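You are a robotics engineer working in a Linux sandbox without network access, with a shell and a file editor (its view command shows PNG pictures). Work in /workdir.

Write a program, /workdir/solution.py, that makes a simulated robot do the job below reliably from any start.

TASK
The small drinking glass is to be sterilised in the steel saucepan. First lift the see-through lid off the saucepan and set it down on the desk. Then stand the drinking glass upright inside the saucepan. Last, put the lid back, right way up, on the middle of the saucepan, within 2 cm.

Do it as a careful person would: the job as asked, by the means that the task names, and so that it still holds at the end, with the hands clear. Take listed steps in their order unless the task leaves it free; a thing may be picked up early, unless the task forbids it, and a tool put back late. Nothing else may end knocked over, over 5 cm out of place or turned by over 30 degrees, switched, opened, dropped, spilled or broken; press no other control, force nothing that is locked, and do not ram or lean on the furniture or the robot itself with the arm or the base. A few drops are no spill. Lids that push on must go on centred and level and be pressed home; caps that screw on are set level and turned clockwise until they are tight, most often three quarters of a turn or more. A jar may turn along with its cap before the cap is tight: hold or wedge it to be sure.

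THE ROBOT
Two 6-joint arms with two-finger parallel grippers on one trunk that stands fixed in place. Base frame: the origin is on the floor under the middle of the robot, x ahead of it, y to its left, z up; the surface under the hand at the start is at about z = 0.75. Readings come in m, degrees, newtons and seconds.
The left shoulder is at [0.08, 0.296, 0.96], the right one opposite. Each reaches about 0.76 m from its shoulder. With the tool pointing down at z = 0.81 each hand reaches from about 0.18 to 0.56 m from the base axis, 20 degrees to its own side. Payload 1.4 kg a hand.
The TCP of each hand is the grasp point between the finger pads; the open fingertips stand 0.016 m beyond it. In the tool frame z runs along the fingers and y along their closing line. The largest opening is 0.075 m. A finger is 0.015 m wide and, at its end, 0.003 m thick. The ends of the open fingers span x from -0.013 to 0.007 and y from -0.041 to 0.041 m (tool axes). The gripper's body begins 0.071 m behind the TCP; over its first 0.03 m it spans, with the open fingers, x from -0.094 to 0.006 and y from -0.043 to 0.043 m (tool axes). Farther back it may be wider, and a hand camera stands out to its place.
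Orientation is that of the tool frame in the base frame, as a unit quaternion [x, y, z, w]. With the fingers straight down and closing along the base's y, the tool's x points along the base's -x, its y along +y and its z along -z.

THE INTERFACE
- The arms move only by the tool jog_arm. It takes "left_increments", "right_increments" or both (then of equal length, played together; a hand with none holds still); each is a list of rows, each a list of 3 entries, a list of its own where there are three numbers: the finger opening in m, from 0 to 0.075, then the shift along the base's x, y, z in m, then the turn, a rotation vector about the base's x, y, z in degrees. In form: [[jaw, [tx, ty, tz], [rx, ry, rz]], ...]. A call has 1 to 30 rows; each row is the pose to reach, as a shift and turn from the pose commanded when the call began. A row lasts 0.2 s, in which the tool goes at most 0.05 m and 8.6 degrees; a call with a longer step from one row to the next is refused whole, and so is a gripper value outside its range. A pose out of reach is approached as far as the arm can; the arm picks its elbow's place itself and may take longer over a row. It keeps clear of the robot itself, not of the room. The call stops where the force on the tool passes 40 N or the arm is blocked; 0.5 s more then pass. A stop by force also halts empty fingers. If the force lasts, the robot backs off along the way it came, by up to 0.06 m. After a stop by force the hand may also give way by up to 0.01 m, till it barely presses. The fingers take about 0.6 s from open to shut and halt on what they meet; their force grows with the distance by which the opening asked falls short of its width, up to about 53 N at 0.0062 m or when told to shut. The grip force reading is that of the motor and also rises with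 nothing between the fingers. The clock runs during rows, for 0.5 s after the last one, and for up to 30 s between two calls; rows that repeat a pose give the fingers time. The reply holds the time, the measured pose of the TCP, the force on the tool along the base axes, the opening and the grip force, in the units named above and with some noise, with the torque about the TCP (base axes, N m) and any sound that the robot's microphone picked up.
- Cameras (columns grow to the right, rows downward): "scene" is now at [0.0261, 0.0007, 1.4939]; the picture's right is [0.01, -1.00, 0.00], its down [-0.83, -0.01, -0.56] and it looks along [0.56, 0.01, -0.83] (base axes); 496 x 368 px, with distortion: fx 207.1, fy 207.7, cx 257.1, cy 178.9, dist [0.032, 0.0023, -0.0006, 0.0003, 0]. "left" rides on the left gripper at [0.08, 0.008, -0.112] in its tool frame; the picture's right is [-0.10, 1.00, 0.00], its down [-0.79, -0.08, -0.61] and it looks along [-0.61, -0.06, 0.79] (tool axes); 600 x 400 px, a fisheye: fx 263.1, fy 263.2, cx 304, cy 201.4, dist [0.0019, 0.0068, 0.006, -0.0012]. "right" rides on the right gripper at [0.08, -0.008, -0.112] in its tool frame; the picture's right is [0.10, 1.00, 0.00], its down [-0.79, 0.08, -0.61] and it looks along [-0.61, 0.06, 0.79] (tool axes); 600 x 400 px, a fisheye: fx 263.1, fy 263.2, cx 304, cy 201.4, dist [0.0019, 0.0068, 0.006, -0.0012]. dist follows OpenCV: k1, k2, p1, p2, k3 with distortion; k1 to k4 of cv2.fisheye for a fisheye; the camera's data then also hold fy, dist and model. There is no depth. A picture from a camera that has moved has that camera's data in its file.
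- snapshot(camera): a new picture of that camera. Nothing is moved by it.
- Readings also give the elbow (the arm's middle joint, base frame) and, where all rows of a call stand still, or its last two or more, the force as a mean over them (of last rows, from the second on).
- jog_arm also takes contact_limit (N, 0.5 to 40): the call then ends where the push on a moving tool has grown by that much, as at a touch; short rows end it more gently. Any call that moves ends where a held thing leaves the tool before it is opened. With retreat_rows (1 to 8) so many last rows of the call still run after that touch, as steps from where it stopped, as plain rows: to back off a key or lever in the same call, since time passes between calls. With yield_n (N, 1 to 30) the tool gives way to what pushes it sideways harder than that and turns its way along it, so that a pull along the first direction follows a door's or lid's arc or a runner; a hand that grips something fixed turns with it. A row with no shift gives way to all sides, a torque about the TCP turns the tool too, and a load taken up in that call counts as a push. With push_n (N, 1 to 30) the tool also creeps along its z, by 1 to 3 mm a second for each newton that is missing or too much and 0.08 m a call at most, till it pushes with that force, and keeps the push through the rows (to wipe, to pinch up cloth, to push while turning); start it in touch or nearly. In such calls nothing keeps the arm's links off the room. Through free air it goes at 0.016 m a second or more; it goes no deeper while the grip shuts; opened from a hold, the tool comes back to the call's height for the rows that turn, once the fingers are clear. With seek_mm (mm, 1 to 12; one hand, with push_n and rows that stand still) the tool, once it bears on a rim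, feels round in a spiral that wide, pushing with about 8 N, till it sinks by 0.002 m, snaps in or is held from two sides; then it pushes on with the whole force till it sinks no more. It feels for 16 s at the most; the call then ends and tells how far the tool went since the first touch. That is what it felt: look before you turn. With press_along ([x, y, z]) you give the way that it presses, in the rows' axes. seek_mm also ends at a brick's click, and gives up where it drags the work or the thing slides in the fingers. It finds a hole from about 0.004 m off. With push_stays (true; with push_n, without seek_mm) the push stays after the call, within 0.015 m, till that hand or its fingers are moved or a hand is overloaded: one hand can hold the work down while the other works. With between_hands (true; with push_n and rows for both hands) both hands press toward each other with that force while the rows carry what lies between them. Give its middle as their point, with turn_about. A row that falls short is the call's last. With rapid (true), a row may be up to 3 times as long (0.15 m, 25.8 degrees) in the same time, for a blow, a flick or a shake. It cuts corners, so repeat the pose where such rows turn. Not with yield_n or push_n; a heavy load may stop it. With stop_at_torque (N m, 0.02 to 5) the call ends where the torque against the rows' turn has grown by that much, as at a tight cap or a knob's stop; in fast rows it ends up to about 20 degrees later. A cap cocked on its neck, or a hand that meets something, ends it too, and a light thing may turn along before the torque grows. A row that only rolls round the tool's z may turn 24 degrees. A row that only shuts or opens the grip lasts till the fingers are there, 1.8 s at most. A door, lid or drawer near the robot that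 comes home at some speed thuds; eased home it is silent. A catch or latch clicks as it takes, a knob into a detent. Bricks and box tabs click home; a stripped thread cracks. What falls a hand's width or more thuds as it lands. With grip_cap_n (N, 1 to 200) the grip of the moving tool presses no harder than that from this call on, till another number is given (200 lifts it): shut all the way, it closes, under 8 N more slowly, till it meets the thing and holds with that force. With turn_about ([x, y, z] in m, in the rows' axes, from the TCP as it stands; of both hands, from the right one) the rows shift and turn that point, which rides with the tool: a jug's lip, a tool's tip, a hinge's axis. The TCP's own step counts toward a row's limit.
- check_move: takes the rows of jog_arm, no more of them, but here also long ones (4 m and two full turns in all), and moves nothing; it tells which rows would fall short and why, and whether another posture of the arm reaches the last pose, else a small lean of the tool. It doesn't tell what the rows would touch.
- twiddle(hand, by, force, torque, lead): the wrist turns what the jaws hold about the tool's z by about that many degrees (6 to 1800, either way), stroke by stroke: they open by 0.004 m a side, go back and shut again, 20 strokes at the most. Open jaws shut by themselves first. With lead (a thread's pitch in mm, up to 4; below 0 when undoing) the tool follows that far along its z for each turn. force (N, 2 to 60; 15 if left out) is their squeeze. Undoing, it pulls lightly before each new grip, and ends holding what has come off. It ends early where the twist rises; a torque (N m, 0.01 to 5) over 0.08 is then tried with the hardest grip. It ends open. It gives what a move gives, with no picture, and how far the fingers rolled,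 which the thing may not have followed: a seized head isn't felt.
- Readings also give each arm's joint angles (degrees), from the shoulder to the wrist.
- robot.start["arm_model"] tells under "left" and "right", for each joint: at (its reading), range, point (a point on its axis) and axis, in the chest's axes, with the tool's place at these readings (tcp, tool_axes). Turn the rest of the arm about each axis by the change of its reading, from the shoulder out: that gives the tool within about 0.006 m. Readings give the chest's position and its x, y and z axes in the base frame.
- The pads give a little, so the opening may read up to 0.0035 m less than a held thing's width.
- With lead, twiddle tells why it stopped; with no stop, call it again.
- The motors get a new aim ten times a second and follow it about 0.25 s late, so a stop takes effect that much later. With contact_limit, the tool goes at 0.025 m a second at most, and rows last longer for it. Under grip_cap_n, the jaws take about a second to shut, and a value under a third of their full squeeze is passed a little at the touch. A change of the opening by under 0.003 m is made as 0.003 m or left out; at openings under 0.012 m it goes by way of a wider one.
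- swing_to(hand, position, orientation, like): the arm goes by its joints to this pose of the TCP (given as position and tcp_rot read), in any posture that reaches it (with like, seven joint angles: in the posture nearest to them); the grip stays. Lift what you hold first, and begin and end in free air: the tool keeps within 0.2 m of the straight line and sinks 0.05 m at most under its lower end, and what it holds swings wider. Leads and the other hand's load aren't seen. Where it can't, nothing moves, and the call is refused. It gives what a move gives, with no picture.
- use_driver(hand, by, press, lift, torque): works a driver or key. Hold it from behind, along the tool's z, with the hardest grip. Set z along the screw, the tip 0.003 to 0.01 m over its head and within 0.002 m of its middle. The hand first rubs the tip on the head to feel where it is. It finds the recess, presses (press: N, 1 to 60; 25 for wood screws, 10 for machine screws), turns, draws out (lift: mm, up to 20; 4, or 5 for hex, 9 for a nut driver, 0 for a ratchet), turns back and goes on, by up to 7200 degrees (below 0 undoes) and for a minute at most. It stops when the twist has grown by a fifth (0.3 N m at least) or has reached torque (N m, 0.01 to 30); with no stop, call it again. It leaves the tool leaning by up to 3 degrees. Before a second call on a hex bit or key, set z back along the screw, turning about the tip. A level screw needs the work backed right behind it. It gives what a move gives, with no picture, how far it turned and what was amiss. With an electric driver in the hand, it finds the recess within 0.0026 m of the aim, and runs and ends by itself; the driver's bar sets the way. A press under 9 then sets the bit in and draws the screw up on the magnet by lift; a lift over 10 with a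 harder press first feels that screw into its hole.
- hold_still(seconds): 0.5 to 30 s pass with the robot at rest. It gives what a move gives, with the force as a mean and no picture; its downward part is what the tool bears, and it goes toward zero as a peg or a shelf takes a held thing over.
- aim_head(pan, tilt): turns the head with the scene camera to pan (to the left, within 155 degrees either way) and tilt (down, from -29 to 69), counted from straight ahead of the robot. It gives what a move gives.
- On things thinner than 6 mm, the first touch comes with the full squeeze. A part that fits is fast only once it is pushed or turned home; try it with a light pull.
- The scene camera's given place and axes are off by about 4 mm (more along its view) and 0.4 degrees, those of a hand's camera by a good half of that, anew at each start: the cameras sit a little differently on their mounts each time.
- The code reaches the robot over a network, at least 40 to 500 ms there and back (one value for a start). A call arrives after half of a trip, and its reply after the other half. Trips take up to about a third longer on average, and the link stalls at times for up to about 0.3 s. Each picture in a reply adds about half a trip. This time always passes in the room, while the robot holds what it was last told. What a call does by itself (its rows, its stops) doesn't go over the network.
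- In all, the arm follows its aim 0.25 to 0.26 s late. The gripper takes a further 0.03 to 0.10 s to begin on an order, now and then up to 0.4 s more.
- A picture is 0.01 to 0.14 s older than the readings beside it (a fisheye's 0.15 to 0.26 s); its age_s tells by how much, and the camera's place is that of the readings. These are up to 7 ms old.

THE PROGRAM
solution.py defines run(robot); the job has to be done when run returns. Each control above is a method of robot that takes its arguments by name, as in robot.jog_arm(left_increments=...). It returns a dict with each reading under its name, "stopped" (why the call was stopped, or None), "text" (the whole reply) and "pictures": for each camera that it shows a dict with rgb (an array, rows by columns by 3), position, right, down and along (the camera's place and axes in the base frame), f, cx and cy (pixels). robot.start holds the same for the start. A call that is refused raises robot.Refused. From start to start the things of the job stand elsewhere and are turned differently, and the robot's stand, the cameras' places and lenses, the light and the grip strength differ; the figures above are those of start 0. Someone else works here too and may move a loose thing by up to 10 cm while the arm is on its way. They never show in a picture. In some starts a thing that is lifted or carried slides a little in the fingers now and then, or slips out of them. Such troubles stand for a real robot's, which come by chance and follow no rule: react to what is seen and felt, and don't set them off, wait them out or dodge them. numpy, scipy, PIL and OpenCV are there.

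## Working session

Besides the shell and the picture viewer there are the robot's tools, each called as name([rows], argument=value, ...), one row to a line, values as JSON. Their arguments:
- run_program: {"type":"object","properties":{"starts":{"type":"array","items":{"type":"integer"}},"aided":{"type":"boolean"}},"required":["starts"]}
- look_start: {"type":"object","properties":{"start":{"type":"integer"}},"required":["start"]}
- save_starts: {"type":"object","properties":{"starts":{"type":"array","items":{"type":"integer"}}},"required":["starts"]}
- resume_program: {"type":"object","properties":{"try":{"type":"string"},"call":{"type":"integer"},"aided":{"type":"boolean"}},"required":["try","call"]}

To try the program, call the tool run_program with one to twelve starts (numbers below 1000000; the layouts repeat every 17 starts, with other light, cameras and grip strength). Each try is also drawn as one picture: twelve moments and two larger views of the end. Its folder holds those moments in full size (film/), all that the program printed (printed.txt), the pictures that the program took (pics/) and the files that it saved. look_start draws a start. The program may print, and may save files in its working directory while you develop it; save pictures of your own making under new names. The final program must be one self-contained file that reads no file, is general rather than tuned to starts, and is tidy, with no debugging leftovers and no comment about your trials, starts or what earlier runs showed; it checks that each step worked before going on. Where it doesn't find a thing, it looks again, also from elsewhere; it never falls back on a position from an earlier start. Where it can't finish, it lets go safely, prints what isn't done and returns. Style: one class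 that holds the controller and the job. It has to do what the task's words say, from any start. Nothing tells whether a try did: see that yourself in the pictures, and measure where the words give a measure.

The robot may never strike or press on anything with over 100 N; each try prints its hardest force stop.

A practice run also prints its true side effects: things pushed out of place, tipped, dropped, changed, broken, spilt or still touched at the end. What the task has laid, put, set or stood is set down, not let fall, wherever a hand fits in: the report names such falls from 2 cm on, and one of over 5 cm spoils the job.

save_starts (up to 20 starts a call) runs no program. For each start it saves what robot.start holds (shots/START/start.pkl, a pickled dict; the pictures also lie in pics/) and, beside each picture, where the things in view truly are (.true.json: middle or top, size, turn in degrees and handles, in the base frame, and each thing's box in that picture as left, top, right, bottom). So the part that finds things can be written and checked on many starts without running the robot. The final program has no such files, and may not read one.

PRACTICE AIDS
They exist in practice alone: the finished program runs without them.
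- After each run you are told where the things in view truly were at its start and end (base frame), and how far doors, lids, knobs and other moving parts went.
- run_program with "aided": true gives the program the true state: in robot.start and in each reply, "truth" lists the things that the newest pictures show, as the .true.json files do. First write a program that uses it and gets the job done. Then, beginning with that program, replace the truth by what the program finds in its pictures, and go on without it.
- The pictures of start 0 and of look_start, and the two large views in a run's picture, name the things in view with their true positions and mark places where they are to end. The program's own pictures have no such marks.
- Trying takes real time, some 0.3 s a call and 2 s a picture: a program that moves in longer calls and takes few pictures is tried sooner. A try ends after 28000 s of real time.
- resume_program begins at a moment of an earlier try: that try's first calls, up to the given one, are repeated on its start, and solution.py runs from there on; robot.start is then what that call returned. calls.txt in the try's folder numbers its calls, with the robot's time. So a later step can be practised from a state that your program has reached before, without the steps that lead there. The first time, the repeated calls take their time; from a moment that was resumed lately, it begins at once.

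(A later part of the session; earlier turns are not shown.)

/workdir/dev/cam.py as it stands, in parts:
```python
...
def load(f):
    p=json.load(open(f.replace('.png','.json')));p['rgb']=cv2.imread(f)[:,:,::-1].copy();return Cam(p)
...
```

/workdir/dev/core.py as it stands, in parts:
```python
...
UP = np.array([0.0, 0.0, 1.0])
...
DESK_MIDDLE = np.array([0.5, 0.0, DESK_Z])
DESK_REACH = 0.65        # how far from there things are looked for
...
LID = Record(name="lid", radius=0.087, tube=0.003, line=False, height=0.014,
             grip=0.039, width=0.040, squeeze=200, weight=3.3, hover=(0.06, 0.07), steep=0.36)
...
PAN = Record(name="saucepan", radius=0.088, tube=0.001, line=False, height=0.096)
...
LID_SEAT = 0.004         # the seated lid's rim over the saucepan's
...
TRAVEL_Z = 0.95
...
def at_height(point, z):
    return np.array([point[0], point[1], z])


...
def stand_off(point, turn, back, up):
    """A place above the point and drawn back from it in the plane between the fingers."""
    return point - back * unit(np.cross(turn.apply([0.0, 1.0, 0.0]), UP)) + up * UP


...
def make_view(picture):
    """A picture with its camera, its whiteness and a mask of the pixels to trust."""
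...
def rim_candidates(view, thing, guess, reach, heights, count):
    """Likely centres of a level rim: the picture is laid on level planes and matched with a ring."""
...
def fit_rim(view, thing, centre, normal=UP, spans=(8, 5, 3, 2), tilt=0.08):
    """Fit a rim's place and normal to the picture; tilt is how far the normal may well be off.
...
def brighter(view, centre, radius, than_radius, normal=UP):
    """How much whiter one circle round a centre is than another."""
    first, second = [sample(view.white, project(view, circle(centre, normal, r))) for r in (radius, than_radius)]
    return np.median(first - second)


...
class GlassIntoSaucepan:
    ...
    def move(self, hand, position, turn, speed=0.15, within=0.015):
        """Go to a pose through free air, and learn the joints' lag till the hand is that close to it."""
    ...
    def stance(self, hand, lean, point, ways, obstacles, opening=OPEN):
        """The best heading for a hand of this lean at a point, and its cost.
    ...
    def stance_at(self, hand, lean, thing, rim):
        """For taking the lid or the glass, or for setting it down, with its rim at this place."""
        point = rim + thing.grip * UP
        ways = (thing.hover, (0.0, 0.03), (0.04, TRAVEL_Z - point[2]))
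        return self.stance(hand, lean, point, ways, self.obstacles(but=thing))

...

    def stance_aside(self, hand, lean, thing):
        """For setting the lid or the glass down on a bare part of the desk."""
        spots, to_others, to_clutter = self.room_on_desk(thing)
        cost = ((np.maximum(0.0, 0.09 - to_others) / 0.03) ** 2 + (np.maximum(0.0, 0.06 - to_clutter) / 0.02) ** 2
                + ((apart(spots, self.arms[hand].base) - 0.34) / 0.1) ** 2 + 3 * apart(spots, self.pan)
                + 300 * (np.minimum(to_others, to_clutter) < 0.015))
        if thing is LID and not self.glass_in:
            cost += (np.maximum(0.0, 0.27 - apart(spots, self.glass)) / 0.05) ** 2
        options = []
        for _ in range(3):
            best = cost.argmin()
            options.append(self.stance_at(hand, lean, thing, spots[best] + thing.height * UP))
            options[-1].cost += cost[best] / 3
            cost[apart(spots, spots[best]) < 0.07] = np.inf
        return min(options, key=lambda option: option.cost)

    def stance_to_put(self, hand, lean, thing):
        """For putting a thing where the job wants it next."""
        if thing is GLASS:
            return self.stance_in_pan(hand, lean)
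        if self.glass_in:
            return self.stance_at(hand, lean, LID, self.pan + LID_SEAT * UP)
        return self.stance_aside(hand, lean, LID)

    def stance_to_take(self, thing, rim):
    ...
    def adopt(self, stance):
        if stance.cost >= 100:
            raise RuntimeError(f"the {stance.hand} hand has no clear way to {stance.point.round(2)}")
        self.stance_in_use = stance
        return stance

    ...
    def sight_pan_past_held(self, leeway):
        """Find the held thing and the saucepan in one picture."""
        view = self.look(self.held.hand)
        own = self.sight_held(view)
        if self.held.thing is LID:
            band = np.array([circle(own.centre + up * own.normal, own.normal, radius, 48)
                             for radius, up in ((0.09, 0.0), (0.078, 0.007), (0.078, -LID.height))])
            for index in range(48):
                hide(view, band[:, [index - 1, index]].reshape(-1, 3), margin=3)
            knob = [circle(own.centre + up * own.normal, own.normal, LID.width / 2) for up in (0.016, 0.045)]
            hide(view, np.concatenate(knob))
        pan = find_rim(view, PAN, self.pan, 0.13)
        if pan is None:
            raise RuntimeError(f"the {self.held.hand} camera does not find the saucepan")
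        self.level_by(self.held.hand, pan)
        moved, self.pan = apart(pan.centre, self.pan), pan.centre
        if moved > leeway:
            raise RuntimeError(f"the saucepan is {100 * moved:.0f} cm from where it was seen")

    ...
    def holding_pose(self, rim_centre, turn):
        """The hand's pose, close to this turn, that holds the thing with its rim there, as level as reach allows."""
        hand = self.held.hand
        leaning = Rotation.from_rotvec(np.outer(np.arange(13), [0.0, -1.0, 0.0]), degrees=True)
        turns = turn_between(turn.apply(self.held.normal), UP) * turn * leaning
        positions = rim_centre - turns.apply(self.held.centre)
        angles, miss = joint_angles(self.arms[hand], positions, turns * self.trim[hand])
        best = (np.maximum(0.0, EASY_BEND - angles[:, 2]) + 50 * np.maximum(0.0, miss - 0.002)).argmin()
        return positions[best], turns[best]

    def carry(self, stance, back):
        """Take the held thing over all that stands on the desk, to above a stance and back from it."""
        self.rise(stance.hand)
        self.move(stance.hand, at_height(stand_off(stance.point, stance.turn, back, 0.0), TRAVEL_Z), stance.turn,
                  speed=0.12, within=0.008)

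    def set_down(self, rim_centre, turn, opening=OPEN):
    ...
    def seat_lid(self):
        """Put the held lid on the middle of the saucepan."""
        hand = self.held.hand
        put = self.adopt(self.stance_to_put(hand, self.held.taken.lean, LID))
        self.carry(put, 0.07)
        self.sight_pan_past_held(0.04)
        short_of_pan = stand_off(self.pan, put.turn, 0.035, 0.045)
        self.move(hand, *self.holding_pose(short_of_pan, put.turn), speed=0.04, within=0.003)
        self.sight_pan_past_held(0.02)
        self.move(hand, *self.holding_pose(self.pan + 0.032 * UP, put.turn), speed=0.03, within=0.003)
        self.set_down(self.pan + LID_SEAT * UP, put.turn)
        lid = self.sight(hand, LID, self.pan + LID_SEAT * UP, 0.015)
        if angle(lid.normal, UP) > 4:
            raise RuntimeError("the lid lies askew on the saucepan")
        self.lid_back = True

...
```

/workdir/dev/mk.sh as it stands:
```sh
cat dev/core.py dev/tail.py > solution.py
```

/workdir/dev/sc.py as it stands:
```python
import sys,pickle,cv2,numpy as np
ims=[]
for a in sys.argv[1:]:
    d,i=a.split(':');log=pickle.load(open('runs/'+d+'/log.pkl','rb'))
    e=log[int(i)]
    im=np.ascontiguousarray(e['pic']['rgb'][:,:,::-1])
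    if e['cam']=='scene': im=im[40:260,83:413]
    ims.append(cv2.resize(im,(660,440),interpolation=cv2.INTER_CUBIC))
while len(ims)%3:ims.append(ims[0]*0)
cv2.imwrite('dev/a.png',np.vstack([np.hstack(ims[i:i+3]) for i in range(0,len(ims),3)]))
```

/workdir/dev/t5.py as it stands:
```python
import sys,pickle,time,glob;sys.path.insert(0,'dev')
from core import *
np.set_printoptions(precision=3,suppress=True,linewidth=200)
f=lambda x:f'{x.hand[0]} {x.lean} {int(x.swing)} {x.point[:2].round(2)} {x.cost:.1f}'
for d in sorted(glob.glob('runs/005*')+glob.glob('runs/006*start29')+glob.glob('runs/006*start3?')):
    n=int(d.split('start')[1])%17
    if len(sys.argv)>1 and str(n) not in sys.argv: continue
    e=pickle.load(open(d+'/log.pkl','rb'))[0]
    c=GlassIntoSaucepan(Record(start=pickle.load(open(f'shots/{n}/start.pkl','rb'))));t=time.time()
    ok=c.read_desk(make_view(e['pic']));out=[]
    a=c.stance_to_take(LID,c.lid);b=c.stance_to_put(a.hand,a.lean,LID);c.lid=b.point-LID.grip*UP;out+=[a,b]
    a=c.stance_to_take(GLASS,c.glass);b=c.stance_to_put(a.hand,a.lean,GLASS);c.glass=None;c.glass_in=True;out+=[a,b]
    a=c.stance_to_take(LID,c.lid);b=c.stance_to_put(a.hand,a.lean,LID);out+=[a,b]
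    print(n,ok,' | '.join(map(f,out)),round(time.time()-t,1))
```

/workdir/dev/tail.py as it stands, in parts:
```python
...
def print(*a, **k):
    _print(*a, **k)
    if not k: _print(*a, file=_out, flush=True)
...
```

```bash
cd /workdir && python - <<'EOF'
p='dev/core.py';s=open(p).read()
def rep(a,b):
    global s
    assert s.count(a)==1,(s.count(a),a)
    s=s.replace(a,b)
rep("(0.078, 0.007), (0.078, -LID.height))])","(0.078, 0.004), (0.078, -LID.height))])")
rep("reshape(-1, 3), margin=3)","reshape(-1, 3), margin=2)")
rep('''    def stance_aside(self, hand, lean, thing):
''','''    def stance_on_pan(self, hand, lean):
        """For putting the lid back.

        A lid taken at a flat angle hides the saucepan from the hand's camera, so for a far
        saucepan it is better taken more steeply and tipped a little at the last.
        """
        options = []
        for tip in (0, 5, 10):
            option = self.stance_at(hand, lean + tip, LID, self.pan + LID_SEAT * UP)
            option.cost += 0.15 * tip + 0.5 * max(0, lean - 45)
            options.append(option)
        return min(options, key=lambda option: option.cost)

    def stance_aside(self, hand, lean, thing):
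''')
rep('''        if self.glass_in:
            return self.stance_at(hand, lean, LID, self.pan + LID_SEAT * UP)
        return self.stance_aside(hand, lean, LID)
''','''        return self.stance_on_pan(hand, lean) if self.glass_in else self.stance_aside(hand, lean, LID)
''')
rep("put = self.adopt(self.stance_to_put(hand, self.held.taken.lean, LID))","put = self.adopt(self.stance_on_pan(hand, self.held.taken.lean))")
rep('''        self.move(stance.hand, at_height(stand_off(stance.point, stance.turn, back, 0.0), TRAVEL_Z), stance.turn,
                  speed=0.12, within=0.008)
''','''        rim = at_height(stand_off(stance.point, stance.turn, back, 0.0), TRAVEL_Z - self.held.thing.grip)
        self.move(stance.hand, *self.holding_pose(rim, stance.turn), speed=0.12, within=0.008)
''')
rep("np.outer(np.arange(13), [0.0, -1.0, 0.0])","np.outer(np.arange(16), [0.0, -1.0, 0.0])")
open(p,'w').write(s)
EOF
sh dev/mk.sh; awk 'length>120' dev/core.py; python dev/t5.py 11 10 5 12 13| cut -c1-230
```

```text
5 True l 40 0 [0.62 0.14] 0.8 | l 40 0 [0.4  0.29] 1.1 | l 35 0 [ 0.43 -0.02] 0.4 | l 35 0 [0.63 0.14] 2.0 | l 40 0 [0.4  0.29] 0.8 | l 40 0 [0.62 0.14] 0.8 5.1
10 True r 40 0 [ 0.61 -0.08] 0.9 | r 40 0 [ 0.4  -0.34] 1.1 | r 35 0 [ 0.33 -0.09] 0.4 | r 35 0 [ 0.62 -0.08] 2.4 | r 40 0 [ 0.4  -0.34] 0.8 | r 40 0 [ 0.61 -0.08] 0.9 5.0
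11 True l 60 8 [0.68 0.02] 4.7 | l 60 16 [0.44 0.38] 5.3 | l 55 0 [ 0.37 -0.16] 3.0 | l 55 0 [0.69 0.02] 14.1 | l 45 0 [0.44 0.38] 1.4 | l 55 0 [0.68 0.02] 8.7 4.4
12 True r 40 0 [ 0.6  -0.07] 0.8 | r 40 0 [0.38 0.07] 2.0 | r 35 0 [ 0.43 -0.18] 0.4 | r 35 0 [ 0.61 -0.07] 2.2 | r 40 0 [0.38 0.07] 0.8 | r 40 0 [ 0.6  -0.07] 0.8 5.4
13 True l 35 0 [0.6 0.1] 0.6 | l 35 0 [0.4  0.28] 0.6 | l 30 0 [ 0.38 -0.01] 0.1 | l 30 0 [0.61 0.1 ] 1.7 | l 35 0 [0.4  0.28] 0.4 | l 35 0 [0.6 0.1] 0.6 5.1
```

run_program(starts=[45,62,11,28,79,96], aided=true)

```text
start 45: the program ran to its end; ended at 259 s after 139 calls; force stops 0; side effects: none; picture: runs/018_start45/film.png
truly, at the start (base frame, m): saucepan lid middle [0.669, 0.02, 0.865], turned 137.0 degrees; repair desk top [0.722, 0.05, 0.75], turned -90.0 degrees; small glass middle [0.359, -0.164, 0.786], turned -148.0 degrees; saucepan middle [0.608, 0.076, 0.799], turned 137.0 degrees
truly, at the end (base frame, m): saucepan lid middle [0.669, 0.02, 0.865], turned 146.0 degrees; repair desk top [0.722, 0.05, 0.75], turned -90.0 degrees; small glass middle [0.677, 0.019, 0.791], turned -115.0 degrees; saucepan top [0.669, 0.02, 0.755], turned 138.0 degrees; saucepan middle [0.608, 0.077, 0.799], turned 138.0 degrees
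truly, parts that move: lid latch turns from 0 (shut) to 60 (open) degrees: -0 at the start, -0 to -0 on the way, -0 at the end; cook lever slides from 0 (shut) to 12 (open) mm: -0 at the start, -0 to -0 on the way, -0 at the end; rice cooker lid turns from 0 (shut) to 93 (open) degrees: -0 at the start, -0 to -0 on the way, -0 at the end
  !! 73 stopped in row 9 (left hand): the held thing left the tool; the commanded pose is now the measured one []
Setback: the lid has left the fingers.
  !! 90 stopped in row 5 (left hand): the held thing left the tool; the commanded pose is now the measured one []
Setback: the lid has left the fingers.
Setback: the lid is 6 cm from where it was seen.
Done: the glass stands in the saucepan and the lid is back on.

start 62: the program ran to its end; ended at 201 s after 95 calls; force stops 0; side effects: none; picture: runs/018_start62/film.png
truly, at the start (base frame, m): saucepan lid middle [0.669, 0.02, 0.865], turned 137.0 degrees; repair desk top [0.722, 0.05, 0.75], turned -90.0 degrees; small glass middle [0.359, -0.164, 0.786], turned -148.0 degrees; saucepan middle [0.608, 0.076, 0.799], turned 137.0 degrees
truly, at the end (base frame, m): saucepan lid middle [0.668, 0.018, 0.866], turned 136.0 degrees; repair desk top [0.722, 0.05, 0.75], turned -90.0 degrees; small glass middle [0.682, 0.012, 0.791], turned -115.0 degrees; saucepan middle [0.608, 0.075, 0.799], turned 137.0 degrees
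truly, parts that move: lid latch turns from 0 (shut) to 60 (open) degrees: -0 at the start, -0 to -0 on the way, -0 at the end; cook lever slides from 0 (shut) to 12 (open) mm: -0 at the start, -0 to -0 on the way, -0 at the end; rice cooker lid turns from 0 (shut) to 93 (open) degrees: -0 at the start, -0 to -0 on the way, -0 at the end
Done: the glass stands in the saucepan and the lid is back on.

start 11: the program ran to its end; ended at 191 s after 100 calls; force stops 0; side effects: none; picture: runs/018_start11/film.png
truly, at the start (base frame, m): saucepan lid middle [0.669, 0.02, 0.865], turned 137.0 degrees; repair desk top [0.722, 0.05, 0.75], turned -90.0 degrees; small glass middle [0.359, -0.164, 0.786], turned -148.0 degrees; saucepan middle [0.608, 0.076, 0.799], turned 137.0 degrees
truly, at the end (base frame, m): saucepan lid middle [0.668, 0.019, 0.866], turned 137.0 degrees; repair desk top [0.722, 0.05, 0.75], turned -90.0 degrees; small glass middle [0.672, 0.017, 0.791], turned -115.0 degrees; saucepan middle [0.608, 0.076, 0.799], turned 137.0 degrees
truly, parts that move: lid latch turns from 0 (shut) to 60 (open) degrees: -0 at the start, -0 to -0 on the way, -0 at the end; cook lever slides from 0 (shut) to 12 (open) mm: -0 at the start, -0 to -0 on the way, -0 at the end; rice cooker lid turns from 0 (shut) to 93 (open) degrees: -0 at the start, -0 to -0 on the way, -0 at the end
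Done: the glass stands in the saucepan and the lid is back on.

start 28: the program ran to its end; ended at 464 s after 241 calls; force stops 0; side effects: none; picture: runs/018_start28/film.png
truly, at the start (base frame, m): saucepan lid middle [0.669, 0.02, 0.865], turned 137.0 degrees; repair desk top [0.722, 0.05, 0.75], turned -90.0 degrees; small glass middle [0.359, -0.164, 0.786], turned -148.0 degrees; saucepan middle [0.608, 0.076, 0.799], turned 137.0 degrees
truly, at the end (base frame, m): saucepan lid middle [0.667, 0.02, 0.865], turned 157.0 degrees; repair desk top [0.722, 0.05, 0.75], turned -90.0 degrees; small glass middle [0.671, 0.014, 0.791], turned -123.0 degrees; saucepan top [0.668, 0.02, 0.755], turned 137.0 degrees; saucepan middle [0.607, 0.076, 0.799], turned 137.0 degrees
truly, parts that move: lid latch turns from 0 (shut) to 60 (open) degrees: -0 at the start, -0 to -0 on the way, -0 at the end; cook lever slides from 0 (shut) to 12 (open) mm: -0 at the start, -0 to -0 on the way, -0 at the end; rice cooker lid turns from 0 (shut) to 93 (open) degrees: -0 at the start, -0 to -0 on the way, -0 at the end
  !! 75 stopped in row 6 (left hand): the held thing left the tool; the commanded pose is now the measured one []
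Setback: the lid has left the fingers.
Setback: the saucepan is 2 cm from where it was seen.
Setback: the saucepan is 2 cm from where it was seen.
Setback: the lid lies askew on the saucepan.
Setback: the lid is 2 cm from where it was seen.
Setback: the lid is 2 cm from where it was seen.
Setback: the right camera does not find the saucepan.
Setback: the right camera does not find the saucepan.
Done: the glass stands in the saucepan and the lid is back on.

start 79: the program ran to its end; ended at 219 s after 100 calls; force stops 0; side effects: none; picture: runs/018_start79/film.png
truly, at the start (base frame, m): saucepan lid middle [0.669, 0.02, 0.865], turned 137.0 degrees; repair desk top [0.722, 0.05, 0.75], turned -90.0 degrees; small glass middle [0.359, -0.164, 0.786], turned -148.0 degrees; saucepan middle [0.608, 0.076, 0.799], turned 137.0 degrees
truly, at the end (base frame, m): saucepan lid middle [0.668, 0.02, 0.866], turned 128.0 degrees; repair desk top [0.722, 0.05, 0.75], turned -90.0 degrees; small glass middle [0.674, 0.017, 0.791], turned -115.0 degrees; saucepan middle [0.608, 0.076, 0.799], turned 137.0 degrees
truly, parts that move: lid latch turns from 0 (shut) to 60 (open) degrees: -0 at the start, -0 to -0 on the way, -0 at the end; cook lever slides from 0 (shut) to 12 (open) mm: -0 at the start, -0 to -0 on the way, -0 at the end; rice cooker lid turns from 0 (shut) to 93 (open) degrees: -0 at the start, -0 to -0 on the way, -0 at the end
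Done: the glass stands in the saucepan and the lid is back on.

start 96: the program ran to its end; ended at 684 s after 306 calls; force stops 0; side effects: none; picture: runs/018_start96/film.png
truly, at the start (base frame, m): saucepan lid middle [0.669, 0.02, 0.865], turned 137.0 degrees; repair desk top [0.722, 0.05, 0.75], turned -90.0 degrees; small glass middle [0.359, -0.164, 0.786], turned -148.0 degrees; saucepan middle [0.608, 0.076, 0.799], turned 137.0 degrees
truly, at the end (base frame, m): saucepan lid middle [0.677, 0.013, 0.869], turned 134.0 degrees; repair desk top [0.722, 0.05, 0.75], turned -90.0 degrees; small glass middle [0.681, 0.008, 0.791], turned -116.0 degrees; saucepan middle [0.608, 0.074, 0.799], turned 137.0 degrees
truly, parts that move: lid latch turns from 0 (shut) to 60 (open) degrees: -0 at the start, -0 to -0 on the way, -0 at the end; cook lever slides from 0 (shut) to 12 (open) mm: -0 at the start, -0 to -0 on the way, -0 at the end; rice cooker lid turns from 0 (shut) to 93 (open) degrees: -0 at the start, -0 to -0 on the way, -0 at the end
Setback: the lid lies askew on the saucepan.
Setback: the left camera does not find the saucepan.
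Setback: the left camera does not find the saucepan.
Setback: the lid lies askew on the saucepan.
Setback: the lid is 4 cm from where it was seen.
Setback: the lid is 4 cm from where it was seen.
Setback: the lid is 4 cm from where it was seen.
Setback: the lid is 4 cm from where it was seen.
Setback: the lid is 4 cm from where it was seen.
Setback: the lid is 4 cm from where it was seen.
Setback: the lid is 4 cm from where it was seen.
Setback: the lid is 4 cm from where it was seen.
Setback: the lid is 4 cm from where it was seen.
Not done: the glass stands in the saucepan, but the lid is not back on.
```

```bash
cd /workdir && cat > dev/lg.sh <<'EOF'
# lg.sh RUN FROMLOOK TOLOOK
awk "/LOOK $2 /,/LOOK $3 /" runs/$1/log.txt | sed "s/sag \[[^]]*\]//; s/, ('glass.*//; s/attempt\///; s/  */ /g; s/\[ /[/g; s/ w 0.0[0-9]*//" | cut -c1-150
EOF
sh dev/lg.sh 018_start96 17 37
```

```text
 LOOK 17 #73 t=159.3 pick left [('n lid', [0.443, 0.438, 0.802], 1)
PLAN left 60 8 [0.68, 0.019, 0.889] 9.7
 #74 rise/move l at [0.4401 0.4364 0.8722] err [-0.2 0.4 -0.7] [-0.1 -0. -0. ] el 134 F [-0.2, -0.6, -5.1]
 #75 rise/move l at [0.4123 0.4251 0.9515] err [0.1 -0.4 1.5] [0. 0. -0.1] el 130 F [0.3, 0.2, -5.6]
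 #76 carry/move l at [0.6115 0.0403 0.9548] err [1.2 0.5 3.7] [-0.3 -0.2 0.5] el 56 F [-7.9, 4.5, -4.9]
 LOOK 18 #77 t=170.8 seat_lid left [('n lid', [0.61, 0.041, 0.932], 1)
 find saucepan [0.6665 0.0127 0.8439] d=[-13.8 -6.2 -2.1] n=[-1.3 0.7] share 0.54 sup 0.91
 #78 seat_lid/move l at [0.6271 0.0238 0.9288] err [-0.4 -1.3 1.4] [0.1 -0.1 0. ] el 53 F [-6.6, 5.0, -3.0]
 LOOK 19 #79 t=173.9 seat_lid left [('n lid', [0.626, 0.024, 0.906], 0)
 find saucepan [0.666 0.0133 0.8423] d=[2. -0.7 -0. ] n=[0.4 0.2] share 0.55 sup 0.93
 #80 seat_lid/move l at [0.6598 0.0139 0.916 ] err [-1.9 -1.4 1.6] [0. 0.1 -0. ] el 38 F [-11.5, 4.8, -3.9]
 #81 set_down/move l at [0.661 0.0143 0.9068] err [-0.7 -1. 0.4] [0.1 0. 0.1] el 40 F [-1.9, -0.5, -2.0]
 LOOK 20 #82 t=179.1 seat_lid left [('n lid', [0.659, 0.012, 0.884], 3)
 #83 seat_lid/set_down l at [0.6623 0.0134 0.9015] err [-0.1 -1.7 7.1] [-0.3 -0.6 -0.2] el 39 F [-0.9, 0.6, -0.8]
 #84 seat_lid/set_down l at [0.6654 0.0121 0.8951] err [3. -3. 5.7] [-0.7 -1.4 -0. ] el 40 F [5.3, -2.5, 0.2]
 #85 seat_lid/set_down l at [0.667 0.0114 0.894 ] err [4.6 -3.7 9.6] [-1.2 -1.9 -0.2] el 41 F [3.8, -2.1, 0.8]
 #86 seat_lid/set_down l at [0.6674 0.01 0.893 ] err [0.4 -1.4 1. ] [-0.2 -0.2 -0.1] el 42 F [-0.7, 0.9, 0.8]
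 fingers#87 0.075 0.075 0.0 [0.6678 0.0099 0.8926]
 #88 set_down/move l at [0.661 0.0123 0.9317] err [-0.3 -0.8 -7.3] [0.2 0.4 -0.1] el 35 F [-4.4, 1.4, -1.1]
 #89 set_down/move l at [0.6107 0.0291 0.9611] err [1.2 0.5 -2.9] [0.3 0.3 -0.2] el 64 F [4.7, -2.4, 1.3]
 LOOK 21 #90 t=195.0 seat_lid left [('n lid', [0.667, 0.01, 0.869], 5)
 find lid [0.6578 0.0122 0.8536] d=[-8.8 -1.3 7. ] n=[3.3 3.7] share 0.64 sup 0.81
Setback: the lid lies askew on the saucepan.
 #91 park/move l at [0.2902 0.3807 1.1023] err [0.2 0.6 2.3] [0.3 -0.7 0.2] el 107 F [0.8, -1.6, -2.9]
 LOOK 22 #93 t=203.0 survey scene [('n lid', [0.667, 0.01, 0.869], 5)
 desk True pan [0.6855 0.0126 0.846 ] handle 138.0 lid [0.6855 0.0126 0.85 ] glass [0.3692 -0.1668 0.821 ]
PLAN left 60 8 [0.685, 0.013, 0.889] 7.0
 #94 pick/move l at [0.6281 0.0305 0.9609] err [0.1 0.7 1.9] [-0.4 -0. 0.3] el 70 F [-6.4, 3.5, -0.9]
 LOOK 23 #95 t=210.7 pick left [('n lid', [0.667, 0.01, 0.869], 5)
 find lid [0.6582 0.0127 0.851 ] d=[-27.3 0.1 1. ] n=[3.4 4.2] share 0.55 sup 0.80
 #96 pick/move l at [0.6428 0.0207 0.9292] err [-0.5 -0. -0.6] [-0.2 0. -0.1] el 67 F [-8.1, 4.7, -1.0]
 LOOK 24 #97 t=213.3 pick left [('n lid', [0.667, 0.01, 0.869], 5)
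 find lid [0.6605 0.0107 0.8497] d=[2.3 -2. -1.3] n=[2.7 3.8] share 0.51 sup 0.64
 #98 pick/move l at [0.6601 0.0145 0.8892] err [-0.3 0.6 0.6] [-0.1 -0.1 0.3] el 62 F [-6.4, 3.4, 0.5]
 fingers#99 0.0 0.0399 54.4 [0.6625 0.0153 0.8905]
 #100 pick/move l at [0.6593 0.0149 0.9088] err [-0.8 0.4 -6.4] [0.5 0.2 0. ] el 60 F [1.2, -1.1, -5.8]
 #101 pick/move l at [0.6601 0.0156 0.9122] err [0. 1.1 -3. ] [0.3 0.2 -0.1] el 59 F [0.8, -0.3, -4.4]
 LOOK 25 #102 t=223.4 pick left [('n lid', [0.664, 0.011, 0.888], 4)
PLAN left 65 8 [0.685, 0.013, 0.889] 14.5
 #103 rise/move l at [0.6249 0.0271 0.9474] err [-1.7 1.4 -2.6] [0.1 0.2 -0.4] el 71 F [5.4, -2.7, -2.7]
 #104 carry/move l at [0.6159 0.034 0.9505] err [-0.3 0.1 -0.1] [-0.4 0.2 0.1] el 78 F [7.1, -3.0, -2.6]
 LOOK 26 #105 t=227.3 seat_lid left [('n lid', [0.622, 0.032, 0.927], 1)
 find saucepan None
Setback: the left camera does not find the saucepan.
PLAN left 65 8 [0.685, 0.013, 0.889] 15.3
 #106 carry/move l at [0.6161 0.0339 0.9503] err [-0.1 0. -0.3] [-0.4 0.2 0.1] el 78 F [-0.6, 0.6, -3.5]
 LOOK 27 #107 t=229.4 seat_lid left [('n lid', [0.622, 0.032, 0.927], 1)
 find saucepan None
Setback: the left camera does not find the saucepan.
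PLAN left 60 0 [0.44, 0.44, 0.803] 5.3
 #108 carry/move l at [0.4401 0.4395 0.954 ] err [2.6 -0.1 3.4] [0.1 -0.5 -0.1] el 137 F [3.3, -0.4, -3.1]
 #109 put_at/move l at [0.4373 0.439 0.8451] err [-0.2 -0.6 1.5] [-0. -0.1 -0.2] el 149 F [-0.2, -0.4, -0.1]
 #110 set_down/move l at [0.4371 0.4388 0.8239] err [-0.4 -0.8 0.3] [-0.1 0.3 -0.2] el 149 F [-1.8, -1.7, -0.4]
 LOOK 28 #111 t=241.4 set_aside left [('n lid', [0.443, 0.441, 0.804], 1)
 #112 put_at/set_down l at [0.4382 0.4394 0.8118] err [0.7 -0.2 0.2] [0.1 0.1 -0.1] el 149 F [-0.4, 0.8, 0.1]
 #113 put_at/set_down l at [0.4382 0.4396 0.8055] err [0.7 -0. -1.1] [0.1 0.1 -0.1] el 149 F [-1.0, 0.8, 0.5]
 #114 put_at/set_down l at [0.4381 0.4393 0.8009] err [0.6 -0.3 -0.7] [0.2 0.2 -0.1] el 149 F [-1.1, 1.2, 1.2]
 #115 put_at/set_down l at [0.44 0.4417 0.8011] err [2.5 2.1 4.5] [0.4 -0.7 0.1] el 149 F [-1.2, -1.0, 0.5]
 #116 put_at/set_down l at [0.4427 0.4417 0.7992] err [5.2 2.1 7.6] [1. -1.6 0.2] el 149 F [-2.0, -0.1, 3.1]
 #117 put_at/set_down l at [0.443 0.4424 0.7978] err [0.3 0.7 0.6] [0.6 -0. -0.2] el 149 F [-2.6, -0.8, 4.2]
 fingers#118 0.075 0.075 0.1 [0.443 0.4425 0.798 ]
 #119 set_down/move l at [0.4402 0.4405 0.847 ] err [3.1 0.9 2.8] [0.6 -0.6 -0.2] el 150 F [0.2, 0.7, -3.1]
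 #120 set_down/move l at [0.3906 0.4229 0.8724] err [4.1 2.3 3.2] [0.6 -0.8 -0.1] el 160 F [2.4, 1.8, -1.3]
 #121 rise/move l at [0.3865 0.4206 0.9222] err [0.4 -0.6 2.2] [0.1 -0.1 -0.1] el 155 F [-0.2, -0.8, -2.0]
 #122 rise/move l at [0.358 0.4107 0.9521] err [0.2 0.1 2.1] [0.2 -0.4 0. ] el 155 F [-0.6, 0.5, -2.5]
 #123 park/move l at [0.2895 0.3808 1.099 ] err [-0.5 0.7 -1. ] [0.1 0.4 0.4] el 107 F [-0.1, -2.2, -3.4]
 LOOK 29 #125 t=268.0 survey scene [('n lid', [0.449, 0.445, 0.779], 0)
 desk True pan [0.6805 0.0188 0.846 ] handle 136.0 lid [0.4524 0.4456 0.764 ] glass [0.3692 -0.1668 0.821 ]
PLAN left 50 0 [0.452, 0.446, 0.803] 2.1
 #126 pick/move l at [0.3948 0.426 0.9495] err [-1.4 1.3 -0.5] [-0.1 0.3 0.1] el 134 F [-0.7, 1.5, 2.0]
 #127 pick/move l at [0.3961 0.4245 0.8724] err [-0.1 -0.2 -0.6] [-0.1 0.1 0.1] el 145 F [-0.7, 1.0, 1.9]
 LOOK 30 #128 t=275.2 pick left [('n lid', [0.449, 0.445, 0.779], 0)
 find lid [0.4498 0.4392 0.7561] d=[-2.6 -6.3 -7.9] n=[1.5 -0.1] share 0.68 sup 0.84
 #129 pick/move l at [0.4383 0.4329 0.836 ] err [2.4 0.2 -0.5] [0.1 0. -0.1] el 138 F [-3.3, 0.5, 1.5]
 LOOK 31 #130 t=278.3 pick left [('n lid', [0.449, 0.445, 0.779], 0)
 find lid [0.4522 0.4393 0.7565] d=[-0.5 0.3 -1. ] n=[-0.3 -0. ] share 0.60 sup 0.77
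 #131 pick/move l at [0.4498 0.4385 0.7943] err [-0.2 -0.1 -1.1] [-0. 0.2 -0. ] el 137 F [-3.3, -1.6, 2.2]
 fingers#132 0.0 0.0399 53.5 [0.4507 0.4411 0.7957]
 #133 pick/move l at [0.4488 0.4375 0.8196] err [-1. -1. -0.7] [0.1 -0. -0.1] el 136 F [-0.5, 1.8, -5.5]
 LOOK 32 #134 t=286.8 pick left [('n lid', [0.447, 0.439, 0.802], 0)
PLAN left 60 8 [0.68, 0.019, 0.889] 12.0
 #135 rise/move l at [0.4432 0.4359 0.8711] err [-0.9 0.1 1.5] [0. 0. 0.] el 134 F [-0.7, 0.2, -5.6]
 #136 rise/move l at [0.4173 0.4251 0.9498] err [1.3 -0.3 -0.2] [0. 0. 0.] el 129 F [-0.4, 0.5, -6.3]
 #137 carry/move l at [0.6111 0.0407 0.9528] err [-0.1 1.5 3.9] [-0.3 -0.3 0.4] el 58 F [-9.8, 6.1, -5.6]
 LOOK 33 #138 t=298.2 seat_lid left [('n lid', [0.61, 0.041, 0.934], 1)
 find saucepan [0.6696 0.0114 0.8434] d=[-10.9 -7.5 -2.6] n=[-0.4 0.6] share 0.57 sup 0.96
 #139 seat_lid/move l at [0.6328 0.0227 0.9287] err [-0.3 -0.4 3.1] [-0.1 -0.1 0.1] el 48 F [-7.5, 5.0, -4.2]
 #140 seat_lid/move l at [0.6335 0.0234 0.9275] err [0.4 0.3 1.9] [-0.2 -0.1 0.2] el 48 F [1.7, -0.3, -0.2]
 LOOK 34 #141 t=302.9 seat_lid left [('n lid', [0.633, 0.023, 0.908], 1)
 find saucepan [0.6767 0.0139 0.8414] d=[7.9 1.3 -1.3] n=[0.9 0.8] share 0.55 sup 0.93
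 #142 seat_lid/move l at [0.6721 0.0154 0.9135] err [-0.1 -1.5 2.2] [-0.2 -0. -0.2] el 38 F [-9.6, 3.5, -3.7]
 #143 set_down/move l at [0.6727 0.015 0.9053] err [-0.1 -1.7 1.9] [-0.1 -0.2 -0.2] el 37 F [-8.9, 3.4, -3.2]
 LOOK 35 #144 t=308.2 seat_lid left [('n lid', [0.672, 0.012, 0.886], 5)
 #145 seat_lid/set_down l at [0.6725 0.0159 0.8954] err [-0.9 -0.6 3.9] [-0.1 -0.2 -0.1] el 36 F [-3.8, 1.8, -2.4]
 #146 seat_lid/set_down l at [0.675 0.0156 0.8881] err [1.6 -0.9 1.6] [-0.4 -0.7 -0.1] el 37 F [3.9, -0.4, -0.2]
 #147 seat_lid/set_down l at [0.6765 0.0159 0.8883] err [3.1 -0.6 6.8] [-0.3 -1.5 -0.1] el 38 F [-4.8, 2.2, -2.0]
 #148 seat_lid/set_down l at [0.677 0.0158 0.8872] err [0.5 -0.1 0.9] [0.1 -0.4 0.1] el 39 F [-3.7, 1.7, 0.0]
 fingers#149 0.075 0.075 0.1 [0.6762 0.0147 0.8874]
 #150 set_down/move l at [0.6712 0.0182 0.9218] err [0.5 0.6 -11.5] [0.4 0.6 -0.1] el 32 F [1.7, -1.6, 0.0]
 #151 set_down/move l at [0.6189 0.0325 0.9539] err [-0.1 -0.4 -4.4] [0.4 0.5 -0.5] el 63 F [9.4, -2.7, 1.2]
 LOOK 36 #152 t=324.6 seat_lid left [('n lid', [0.677, 0.013, 0.869], 5)
 find lid [0.6784 0.0092 0.8495] d=[0.3 -5.9 3.6] n=[-4.7 1.3] share 0.68 sup 0.82
Setback: the lid lies askew on the saucepan.
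 #153 park/move l at [0.2881 0.3795 1.1009] err [-1.9 -0.6 0.9] [0.1 -0.8 0.3] el 107 F [0.5, -1.3, -1.4]
 LOOK 37 #155 t=332.5 survey scene [('n lid', [0.677, 0.013, 0.869], 5)
```

```bash
cd /workdir && for s in 45 62 11 79 28 96; do echo "== $s"; awk '/PLAN/{p2=p1;p1=$2" "$3" "$4} /LOOK.*seat_lid/{t=$0} /seat_lid\/set_down/{a[n++]=$0} /fingers#/{if(n>1){print p2" -> "p1; match(t,/n lid., [^)]*/);print "   "substr(t,RSTART,RLENGTH); for(i=0;i<n;i++){match(a[i],/err \[[^]]*\]/); printf "  %s", substr(a[i],RSTART+4,RLENGTH-4)}; print ""}; n=0} /^Setback/{print}' runs/018_start$s/log.txt | cut -c1-160 | head -14; done; sh dev/lg.sh 018_start96 37 40; sh dev/lg.sh 018_start28 21 32 | grep -v "^ #"
```

```text
== 45
Setback: the lid has left the fingers.
Setback: the lid has left the fingers.
Setback: the lid is 6 cm from where it was seen.
left 45 0 -> left 55 0
   n lid', [0.666, 0.02, 0.888], 9
  [ 0.4 -1.2  6.7]  [ 0.3 -1.1  2.2]  [ 1.2 -1.2  6.1]  [-1.9  0.5 -1.9]
== 62
left 50 0 -> left 60 8
   n lid', [0.666, 0.016, 0.884], 5
  [ 1.  -0.2  1.8]  [ 0.7 -2.2  5.6]  [ 1.4 -0.1  6.8]  [-1.2  0.2 -0.6]
== 11
left 45 0 -> left 55 0
   n lid', [0.668, 0.019, 0.885], 8
  [ 1.  -0.4  1. ]  [ 2.8 -1.3  2.5]  [ 3.9 -1.7  4.4]  [ 4.4 -1.7  7.6]  [-0.1 -0.3  0.9]
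== 79
left 45 0 -> left 55 0
   n lid', [0.666, 0.021, 0.887], 8
  [ 0.9 -0.5  3.8]  [ 2.5 -1.2  3.4]  [ 1.7 -1.3  4.8]  [ 3.4 -0.9  8.1]  [ 1.4 -0.9 -1.8]
== 28
Setback: the lid has left the fingers.
Setback: the saucepan is 2 cm from where it was seen.
Setback: the saucepan is 2 cm from where it was seen.
left 50 0 -> left 60 8
   n lid', [0.666, 0.014, 0.881], 7
  [-0.3 -0.4  1.5]  [ 1.7 -0.7  5.2]  [ 3.3 -3.2  8.7]  [-0.2 -0.8  1.2]
Setback: the lid lies askew on the saucepan.
Setback: the lid is 2 cm from where it was seen.
Setback: the lid is 2 cm from where it was seen.
Setback: the right camera does not find the saucepan.
Setback: the right camera does not find the saucepan.
left 45 0 -> left 55 0
   n lid', [0.666, 0.022, 0.89], 7
  [-0.3 -0.9  0.3]  [ 2.5 -1.5  3. ]  [ 3.1 -2.   3.3]  [ 3.4 -2.2  7.2]  [ 0.  -0.2 -0.5]
== 96
left 50 0 -> left 60 8
   n lid', [0.659, 0.012, 0.884], 3
  [-0.1 -1.7  7.1]  [ 3.  -3.   5.7]  [ 4.6 -3.7  9.6]  [ 0.4 -1.4  1. ]
Setback: the lid lies askew on the saucepan.
Setback: the left camera does not find the saucepan.
Setback: the left camera does not find the saucepan.
left 50 0 -> left 60 8
   n lid', [0.672, 0.012, 0.886], 5
  [-0.9 -0.6  3.9]  [ 1.6 -0.9  1.6]  [ 3.1 -0.6  6.8]  [ 0.5 -0.1  0.9]
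Setback: the lid lies askew on the saucepan.
Setback: the lid is 4 cm from where it was seen.
Setback: the lid is 4 cm from where it was seen.
Setback: the lid is 4 cm from where it was seen.
Setback: the lid is 4 cm from where it was seen.
 LOOK 37 #155 t=332.5 survey scene [('n lid', [0.677, 0.013, 0.869], 5)
 desk False pan [0.678 0.0151 0.8419] handle 136.0 lid [0.4524 0.4456 0.764 ] glass [0.3692 -0.1668 0.821 ]
 LOOK 38 #157 t=334.7 survey scene [('n lid', [0.677, 0.013, 0.869], 5)
 desk False pan [0.678 0.0151 0.8419] handle 136.0 lid [0.4524 0.4456 0.764 ] glass [0.3692 -0.1668 0.821 ]
 LOOK 39 #159 t=337.1 survey scene [('n lid', [0.677, 0.013, 0.869], 5)
 desk False pan [0.678 0.0151 0.8419] handle 136.0 lid [0.4524 0.4456 0.764 ] glass [0.3692 -0.1668 0.821 ]
 LOOK 40 #161 t=339.4 survey scene [('n lid', [0.677, 0.013, 0.869], 5)
 LOOK 21 #86 t=168.1 pick left [('n lid', [0.439, 0.453, 0.779], 0)
 find lid [0.439 0.4517 0.7589] d=[0.7 -1.6 -1. ] n=[-0.1 0.1] share 0.66 sup 0.82
 fingers#88 0.0 0.0403 54.1 [0.4378 0.4516 0.7987]
 LOOK 22 #90 t=176.2 pick left [('n lid', [0.436, 0.453, 0.803], 1)
PLAN left 60 8 [0.678, 0.021, 0.889] 9.9
 LOOK 23 #94 t=187.0 seat_lid left [('n lid', [0.609, 0.043, 0.928], 2)
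 find saucepan [0.6676 0.0186 0.8458] d=[-10.8 -2.9 -0.2] n=[-1.5 0.8] share 0.55 sup 0.93
 LOOK 24 #97 t=190.9 seat_lid left [('n lid', [0.629, 0.03, 0.903], 2)
 find saucepan [0.6818 0.0205 0.8413] d=[17.1 0.4 -2.7] n=[2.4 0.8] share 0.55 sup 0.88
Setback: the saucepan is 2 cm from where it was seen.
PLAN left 60 8 [0.685, 0.022, 0.886] 11.7
 LOOK 25 #100 t=194.3 seat_lid left [('n lid', [0.616, 0.037, 0.926], 3)
 find saucepan [0.6713 0.0242 0.8459] d=[-14.1 2.5 2.5] n=[-2.2 -0.9] share 0.54 sup 0.91
 LOOK 26 #102 t=196.7 seat_lid left [('n lid', [0.631, 0.032, 0.903], 2)
 find saucepan [0.687 0.0193 0.8396] d=[19.8 -3.1 -4.5] n=[2.4 1.2] share 0.51 sup 0.80
Setback: the saucepan is 2 cm from where it was seen.
PLAN left 50 0 [0.43, 0.37, 0.803] 2.6
 LOOK 27 #107 t=209.1 set_aside left [('n lid', [0.427, 0.368, 0.798], 4)
 fingers#112 0.075 0.0749 0.0 [0.4323 0.3725 0.8063]
 LOOK 28 #119 t=230.7 survey scene [('n lid', [0.434, 0.372, 0.779], 0)
 desk True pan [0.6783 0.0215 0.846 ] handle 136.0 lid [0.4423 0.3766 0.764 ] glass [0.3668 -0.1633 0.821 ]
PLAN left 50 0 [0.442, 0.377, 0.803] 2.1
 LOOK 29 #122 t=237.0 pick left [('n lid', [0.434, 0.372, 0.779], 0)
 find lid [0.4338 0.3751 0.7602] d=[-8.5 -1.5 -3.8] n=[0.1 -2. ] share 0.69 sup 0.85
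 LOOK 30 #124 t=239.6 pick left [('n lid', [0.434, 0.372, 0.779], 0)
 find lid [0.4343 0.3706 0.7589] d=[0.4 -0.6 -1.1] n=[-0.1 -0.1] share 0.68 sup 0.82
 fingers#127 0.0 0.0399 53.9 [0.433 0.3704 0.7996]
 LOOK 31 #129 t=248.7 pick left [('n lid', [0.433, 0.371, 0.805], 0)
PLAN left 60 8 [0.678, 0.021, 0.889] 11.6
 LOOK 32 #133 t=259.5 seat_lid left [('n lid', [0.61, 0.039, 0.929], 7)
```

```bash
cd /workdir && sh dev/lg.sh 018_start96 40 48 | cut -c1-140; python dev/sc.py 018_start96:22 018_start96:37 018_start96:41; python - <<'EOF'
import sys,pickle;sys.path.insert(0,'dev')
from core import *
np.set_printoptions(precision=3,suppress=True,linewidth=200)
log=pickle.load(open('runs/018_start96/log.pkl','rb'))
for i in (0,22,37,38,39,40):
    v=make_view(log[i]['pic']);m=DESK_MIDDLE+PAN.height*UP
    fits=[fit_rim(v,PAN,s,spans=(3,2,2,1.5),tilt=.01) for s in rim_candidates(v,PAN,m,DESK_REACH,[0.],8)]
    print(i,[(f.centre.round(3).tolist(),round(f.share,2),round(float(brighter(v,f.centre,.05,.125)),2)) for f in sorted(fits,key=lambda f:-f.share)[:3]])
EOF
```

```text
 LOOK 40 #161 t=339.4 survey scene [('n lid', [0.677, 0.013, 0.869], 5)
 desk False pan [0.678 0.0151 0.8419] handle 136.0 lid [0.4524 0.4456 0.764 ] glass [0.3692 -0.1668 0.821 ]
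 #162 survey/move l at [0.3013 0.1211 1.0912] err [1.3 1.1 -8.8] [-1.1 -1.9 0.1] el 70 F [-1.8, 2.5, -3.2]
 LOOK 41 #163 t=343.8 survey left [('n lid', [0.677, 0.013, 0.869], 5)
 desk False pan [0.678 0.0151 0.8419] handle 136.0 lid [0.4524 0.4456 0.764 ] glass [0.3692 -0.1668 0.821 ]
 #164 park/move l at [0.2896 0.3792 1.1004] err [-0.4 -0.9 0.4] [0.1 -0.4 -0.1] el 107 F [0.9, 0.8, 3.0]
 #165 survey/move r at [0.3002 -0.1211 1.0938] err [0.2 -1.1 -6.2] [0.7 -1.1 0.2] el 70 F [-2.3, -1.5, -2.8]
 LOOK 42 #166 t=351.8 survey right [('n lid', [0.677, 0.013, 0.869], 5)
 desk True pan [0.6424 -0.011 0.846 ] handle 136.0 lid [0.6424 -0.011 0.85 ] glass [0.3692 -0.1668 0.821 ]
 #167 park/move r at [0.2889 -0.3801 1.1021] err [-1.1 -0.2 2.1] [-0.2 -0.4 -0.1] el 108 F [1.7, 0.5, 1.8]
PLAN right 50 0 [0.642, -0.011, 0.889] 3.5
 #168 pick/move r at [0.5868 -0.0391 0.9563] err [-1.9 -1.5 -2.7] [-0.1 0.4 -0.2] el 71 F [-5.6, -2.2, -0.6]
 LOOK 43 #169 t=363.6 pick right [('n lid', [0.677, 0.013, 0.869], 5)
 find lid [0.6806 0.0112 0.8401] d=[38.2 22.2 -9.9] n=[-0.7 3.2] share 0.90 sup 0.90
Setback: the lid is 4 cm from where it was seen.
 #170 park/move r at [0.2904 -0.3809 1.1005] err [0.4 -1. 0.5] [-0.3 -0.3 -0. ] el 108 F [0.4, 1.0, -2.7]
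 LOOK 44 #172 t=371.7 survey scene [('n lid', [0.677, 0.013, 0.869], 5)
 desk False pan [0.6424 -0.011 0.846 ] handle 136.0 lid [0.6424 -0.011 0.85 ] glass [0.3692 -0.1668 0.821 ]
 LOOK 45 #174 t=373.8 survey scene [('n lid', [0.677, 0.013, 0.869], 5)
 desk False pan [0.6424 -0.011 0.846 ] handle 136.0 lid [0.6424 -0.011 0.85 ] glass [0.3692 -0.1668 0.821 ]
 LOOK 46 #176 t=376.2 survey scene [('n lid', [0.677, 0.013, 0.869], 5)
 desk False pan [0.6424 -0.011 0.846 ] handle 136.0 lid [0.6424 -0.011 0.85 ] glass [0.3692 -0.1668 0.821 ]
 LOOK 47 #178 t=378.4 survey scene [('n lid', [0.677, 0.013, 0.869], 5)
 desk False pan [0.6424 -0.011 0.846 ] handle 136.0 lid [0.6424 -0.011 0.85 ] glass [0.3692 -0.1668 0.821 ]
 #179 survey/move l at [0.3002 0.12 1.0924] err [0.2 -0. -7.6] [-1.3 -2. -0. ] el 70 F [-2.3, 2.6, -3.4]
 LOOK 48 #180 t=382.8 survey left [('n lid', [0.677, 0.013, 0.869], 5)
0 [([0.647, 0.02, 0.882], np.float64(1.0), 1.13), ([0.647, 0.02, 0.882], np.float64(1.0), 1.13), ([0.952, -0.142, 0.835], np.float64(0.57), 1.5)]
22 [([0.636, 0.012, 0.894], np.float64(0.99), 1.06), ([0.637, 0.012, 0.894], np.float64(0.99), 1.06), ([0.952, -0.144, 0.835], np.float64(0.56), 1.51)]
37 [([0.669, 0.017, 0.854], np.float64(0.64), 1.1), ([0.692, 0.01, 0.861], np.float64(0.56), 0.99), ([0.953, -0.142, 0.833], np.float64(0.55), 1.51)]
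38 [([0.664, 0.017, 0.857], np.float64(0.61), 1.12), ([0.694, 0.008, 0.856], np.float64(0.55), 1.05), ([0.957, -0.143, 0.826], np.float64(0.52), 1.52)]
39 [([0.662, 0.021, 0.864], np.float64(0.6), 1.1), ([0.947, -0.141, 0.841], np.float64(0.53), 1.49), ([0.691, 0.013, 0.863], np.float64(0.53), 0.99)]
40 [([0.668, 0.015, 0.855], np.float64(0.59), 1.13), ([0.967, -0.145, 0.823], np.float64(0.57), 1.42), ([0.682, 0.009, 0.869], np.float64(0.56), 1.06)]
```

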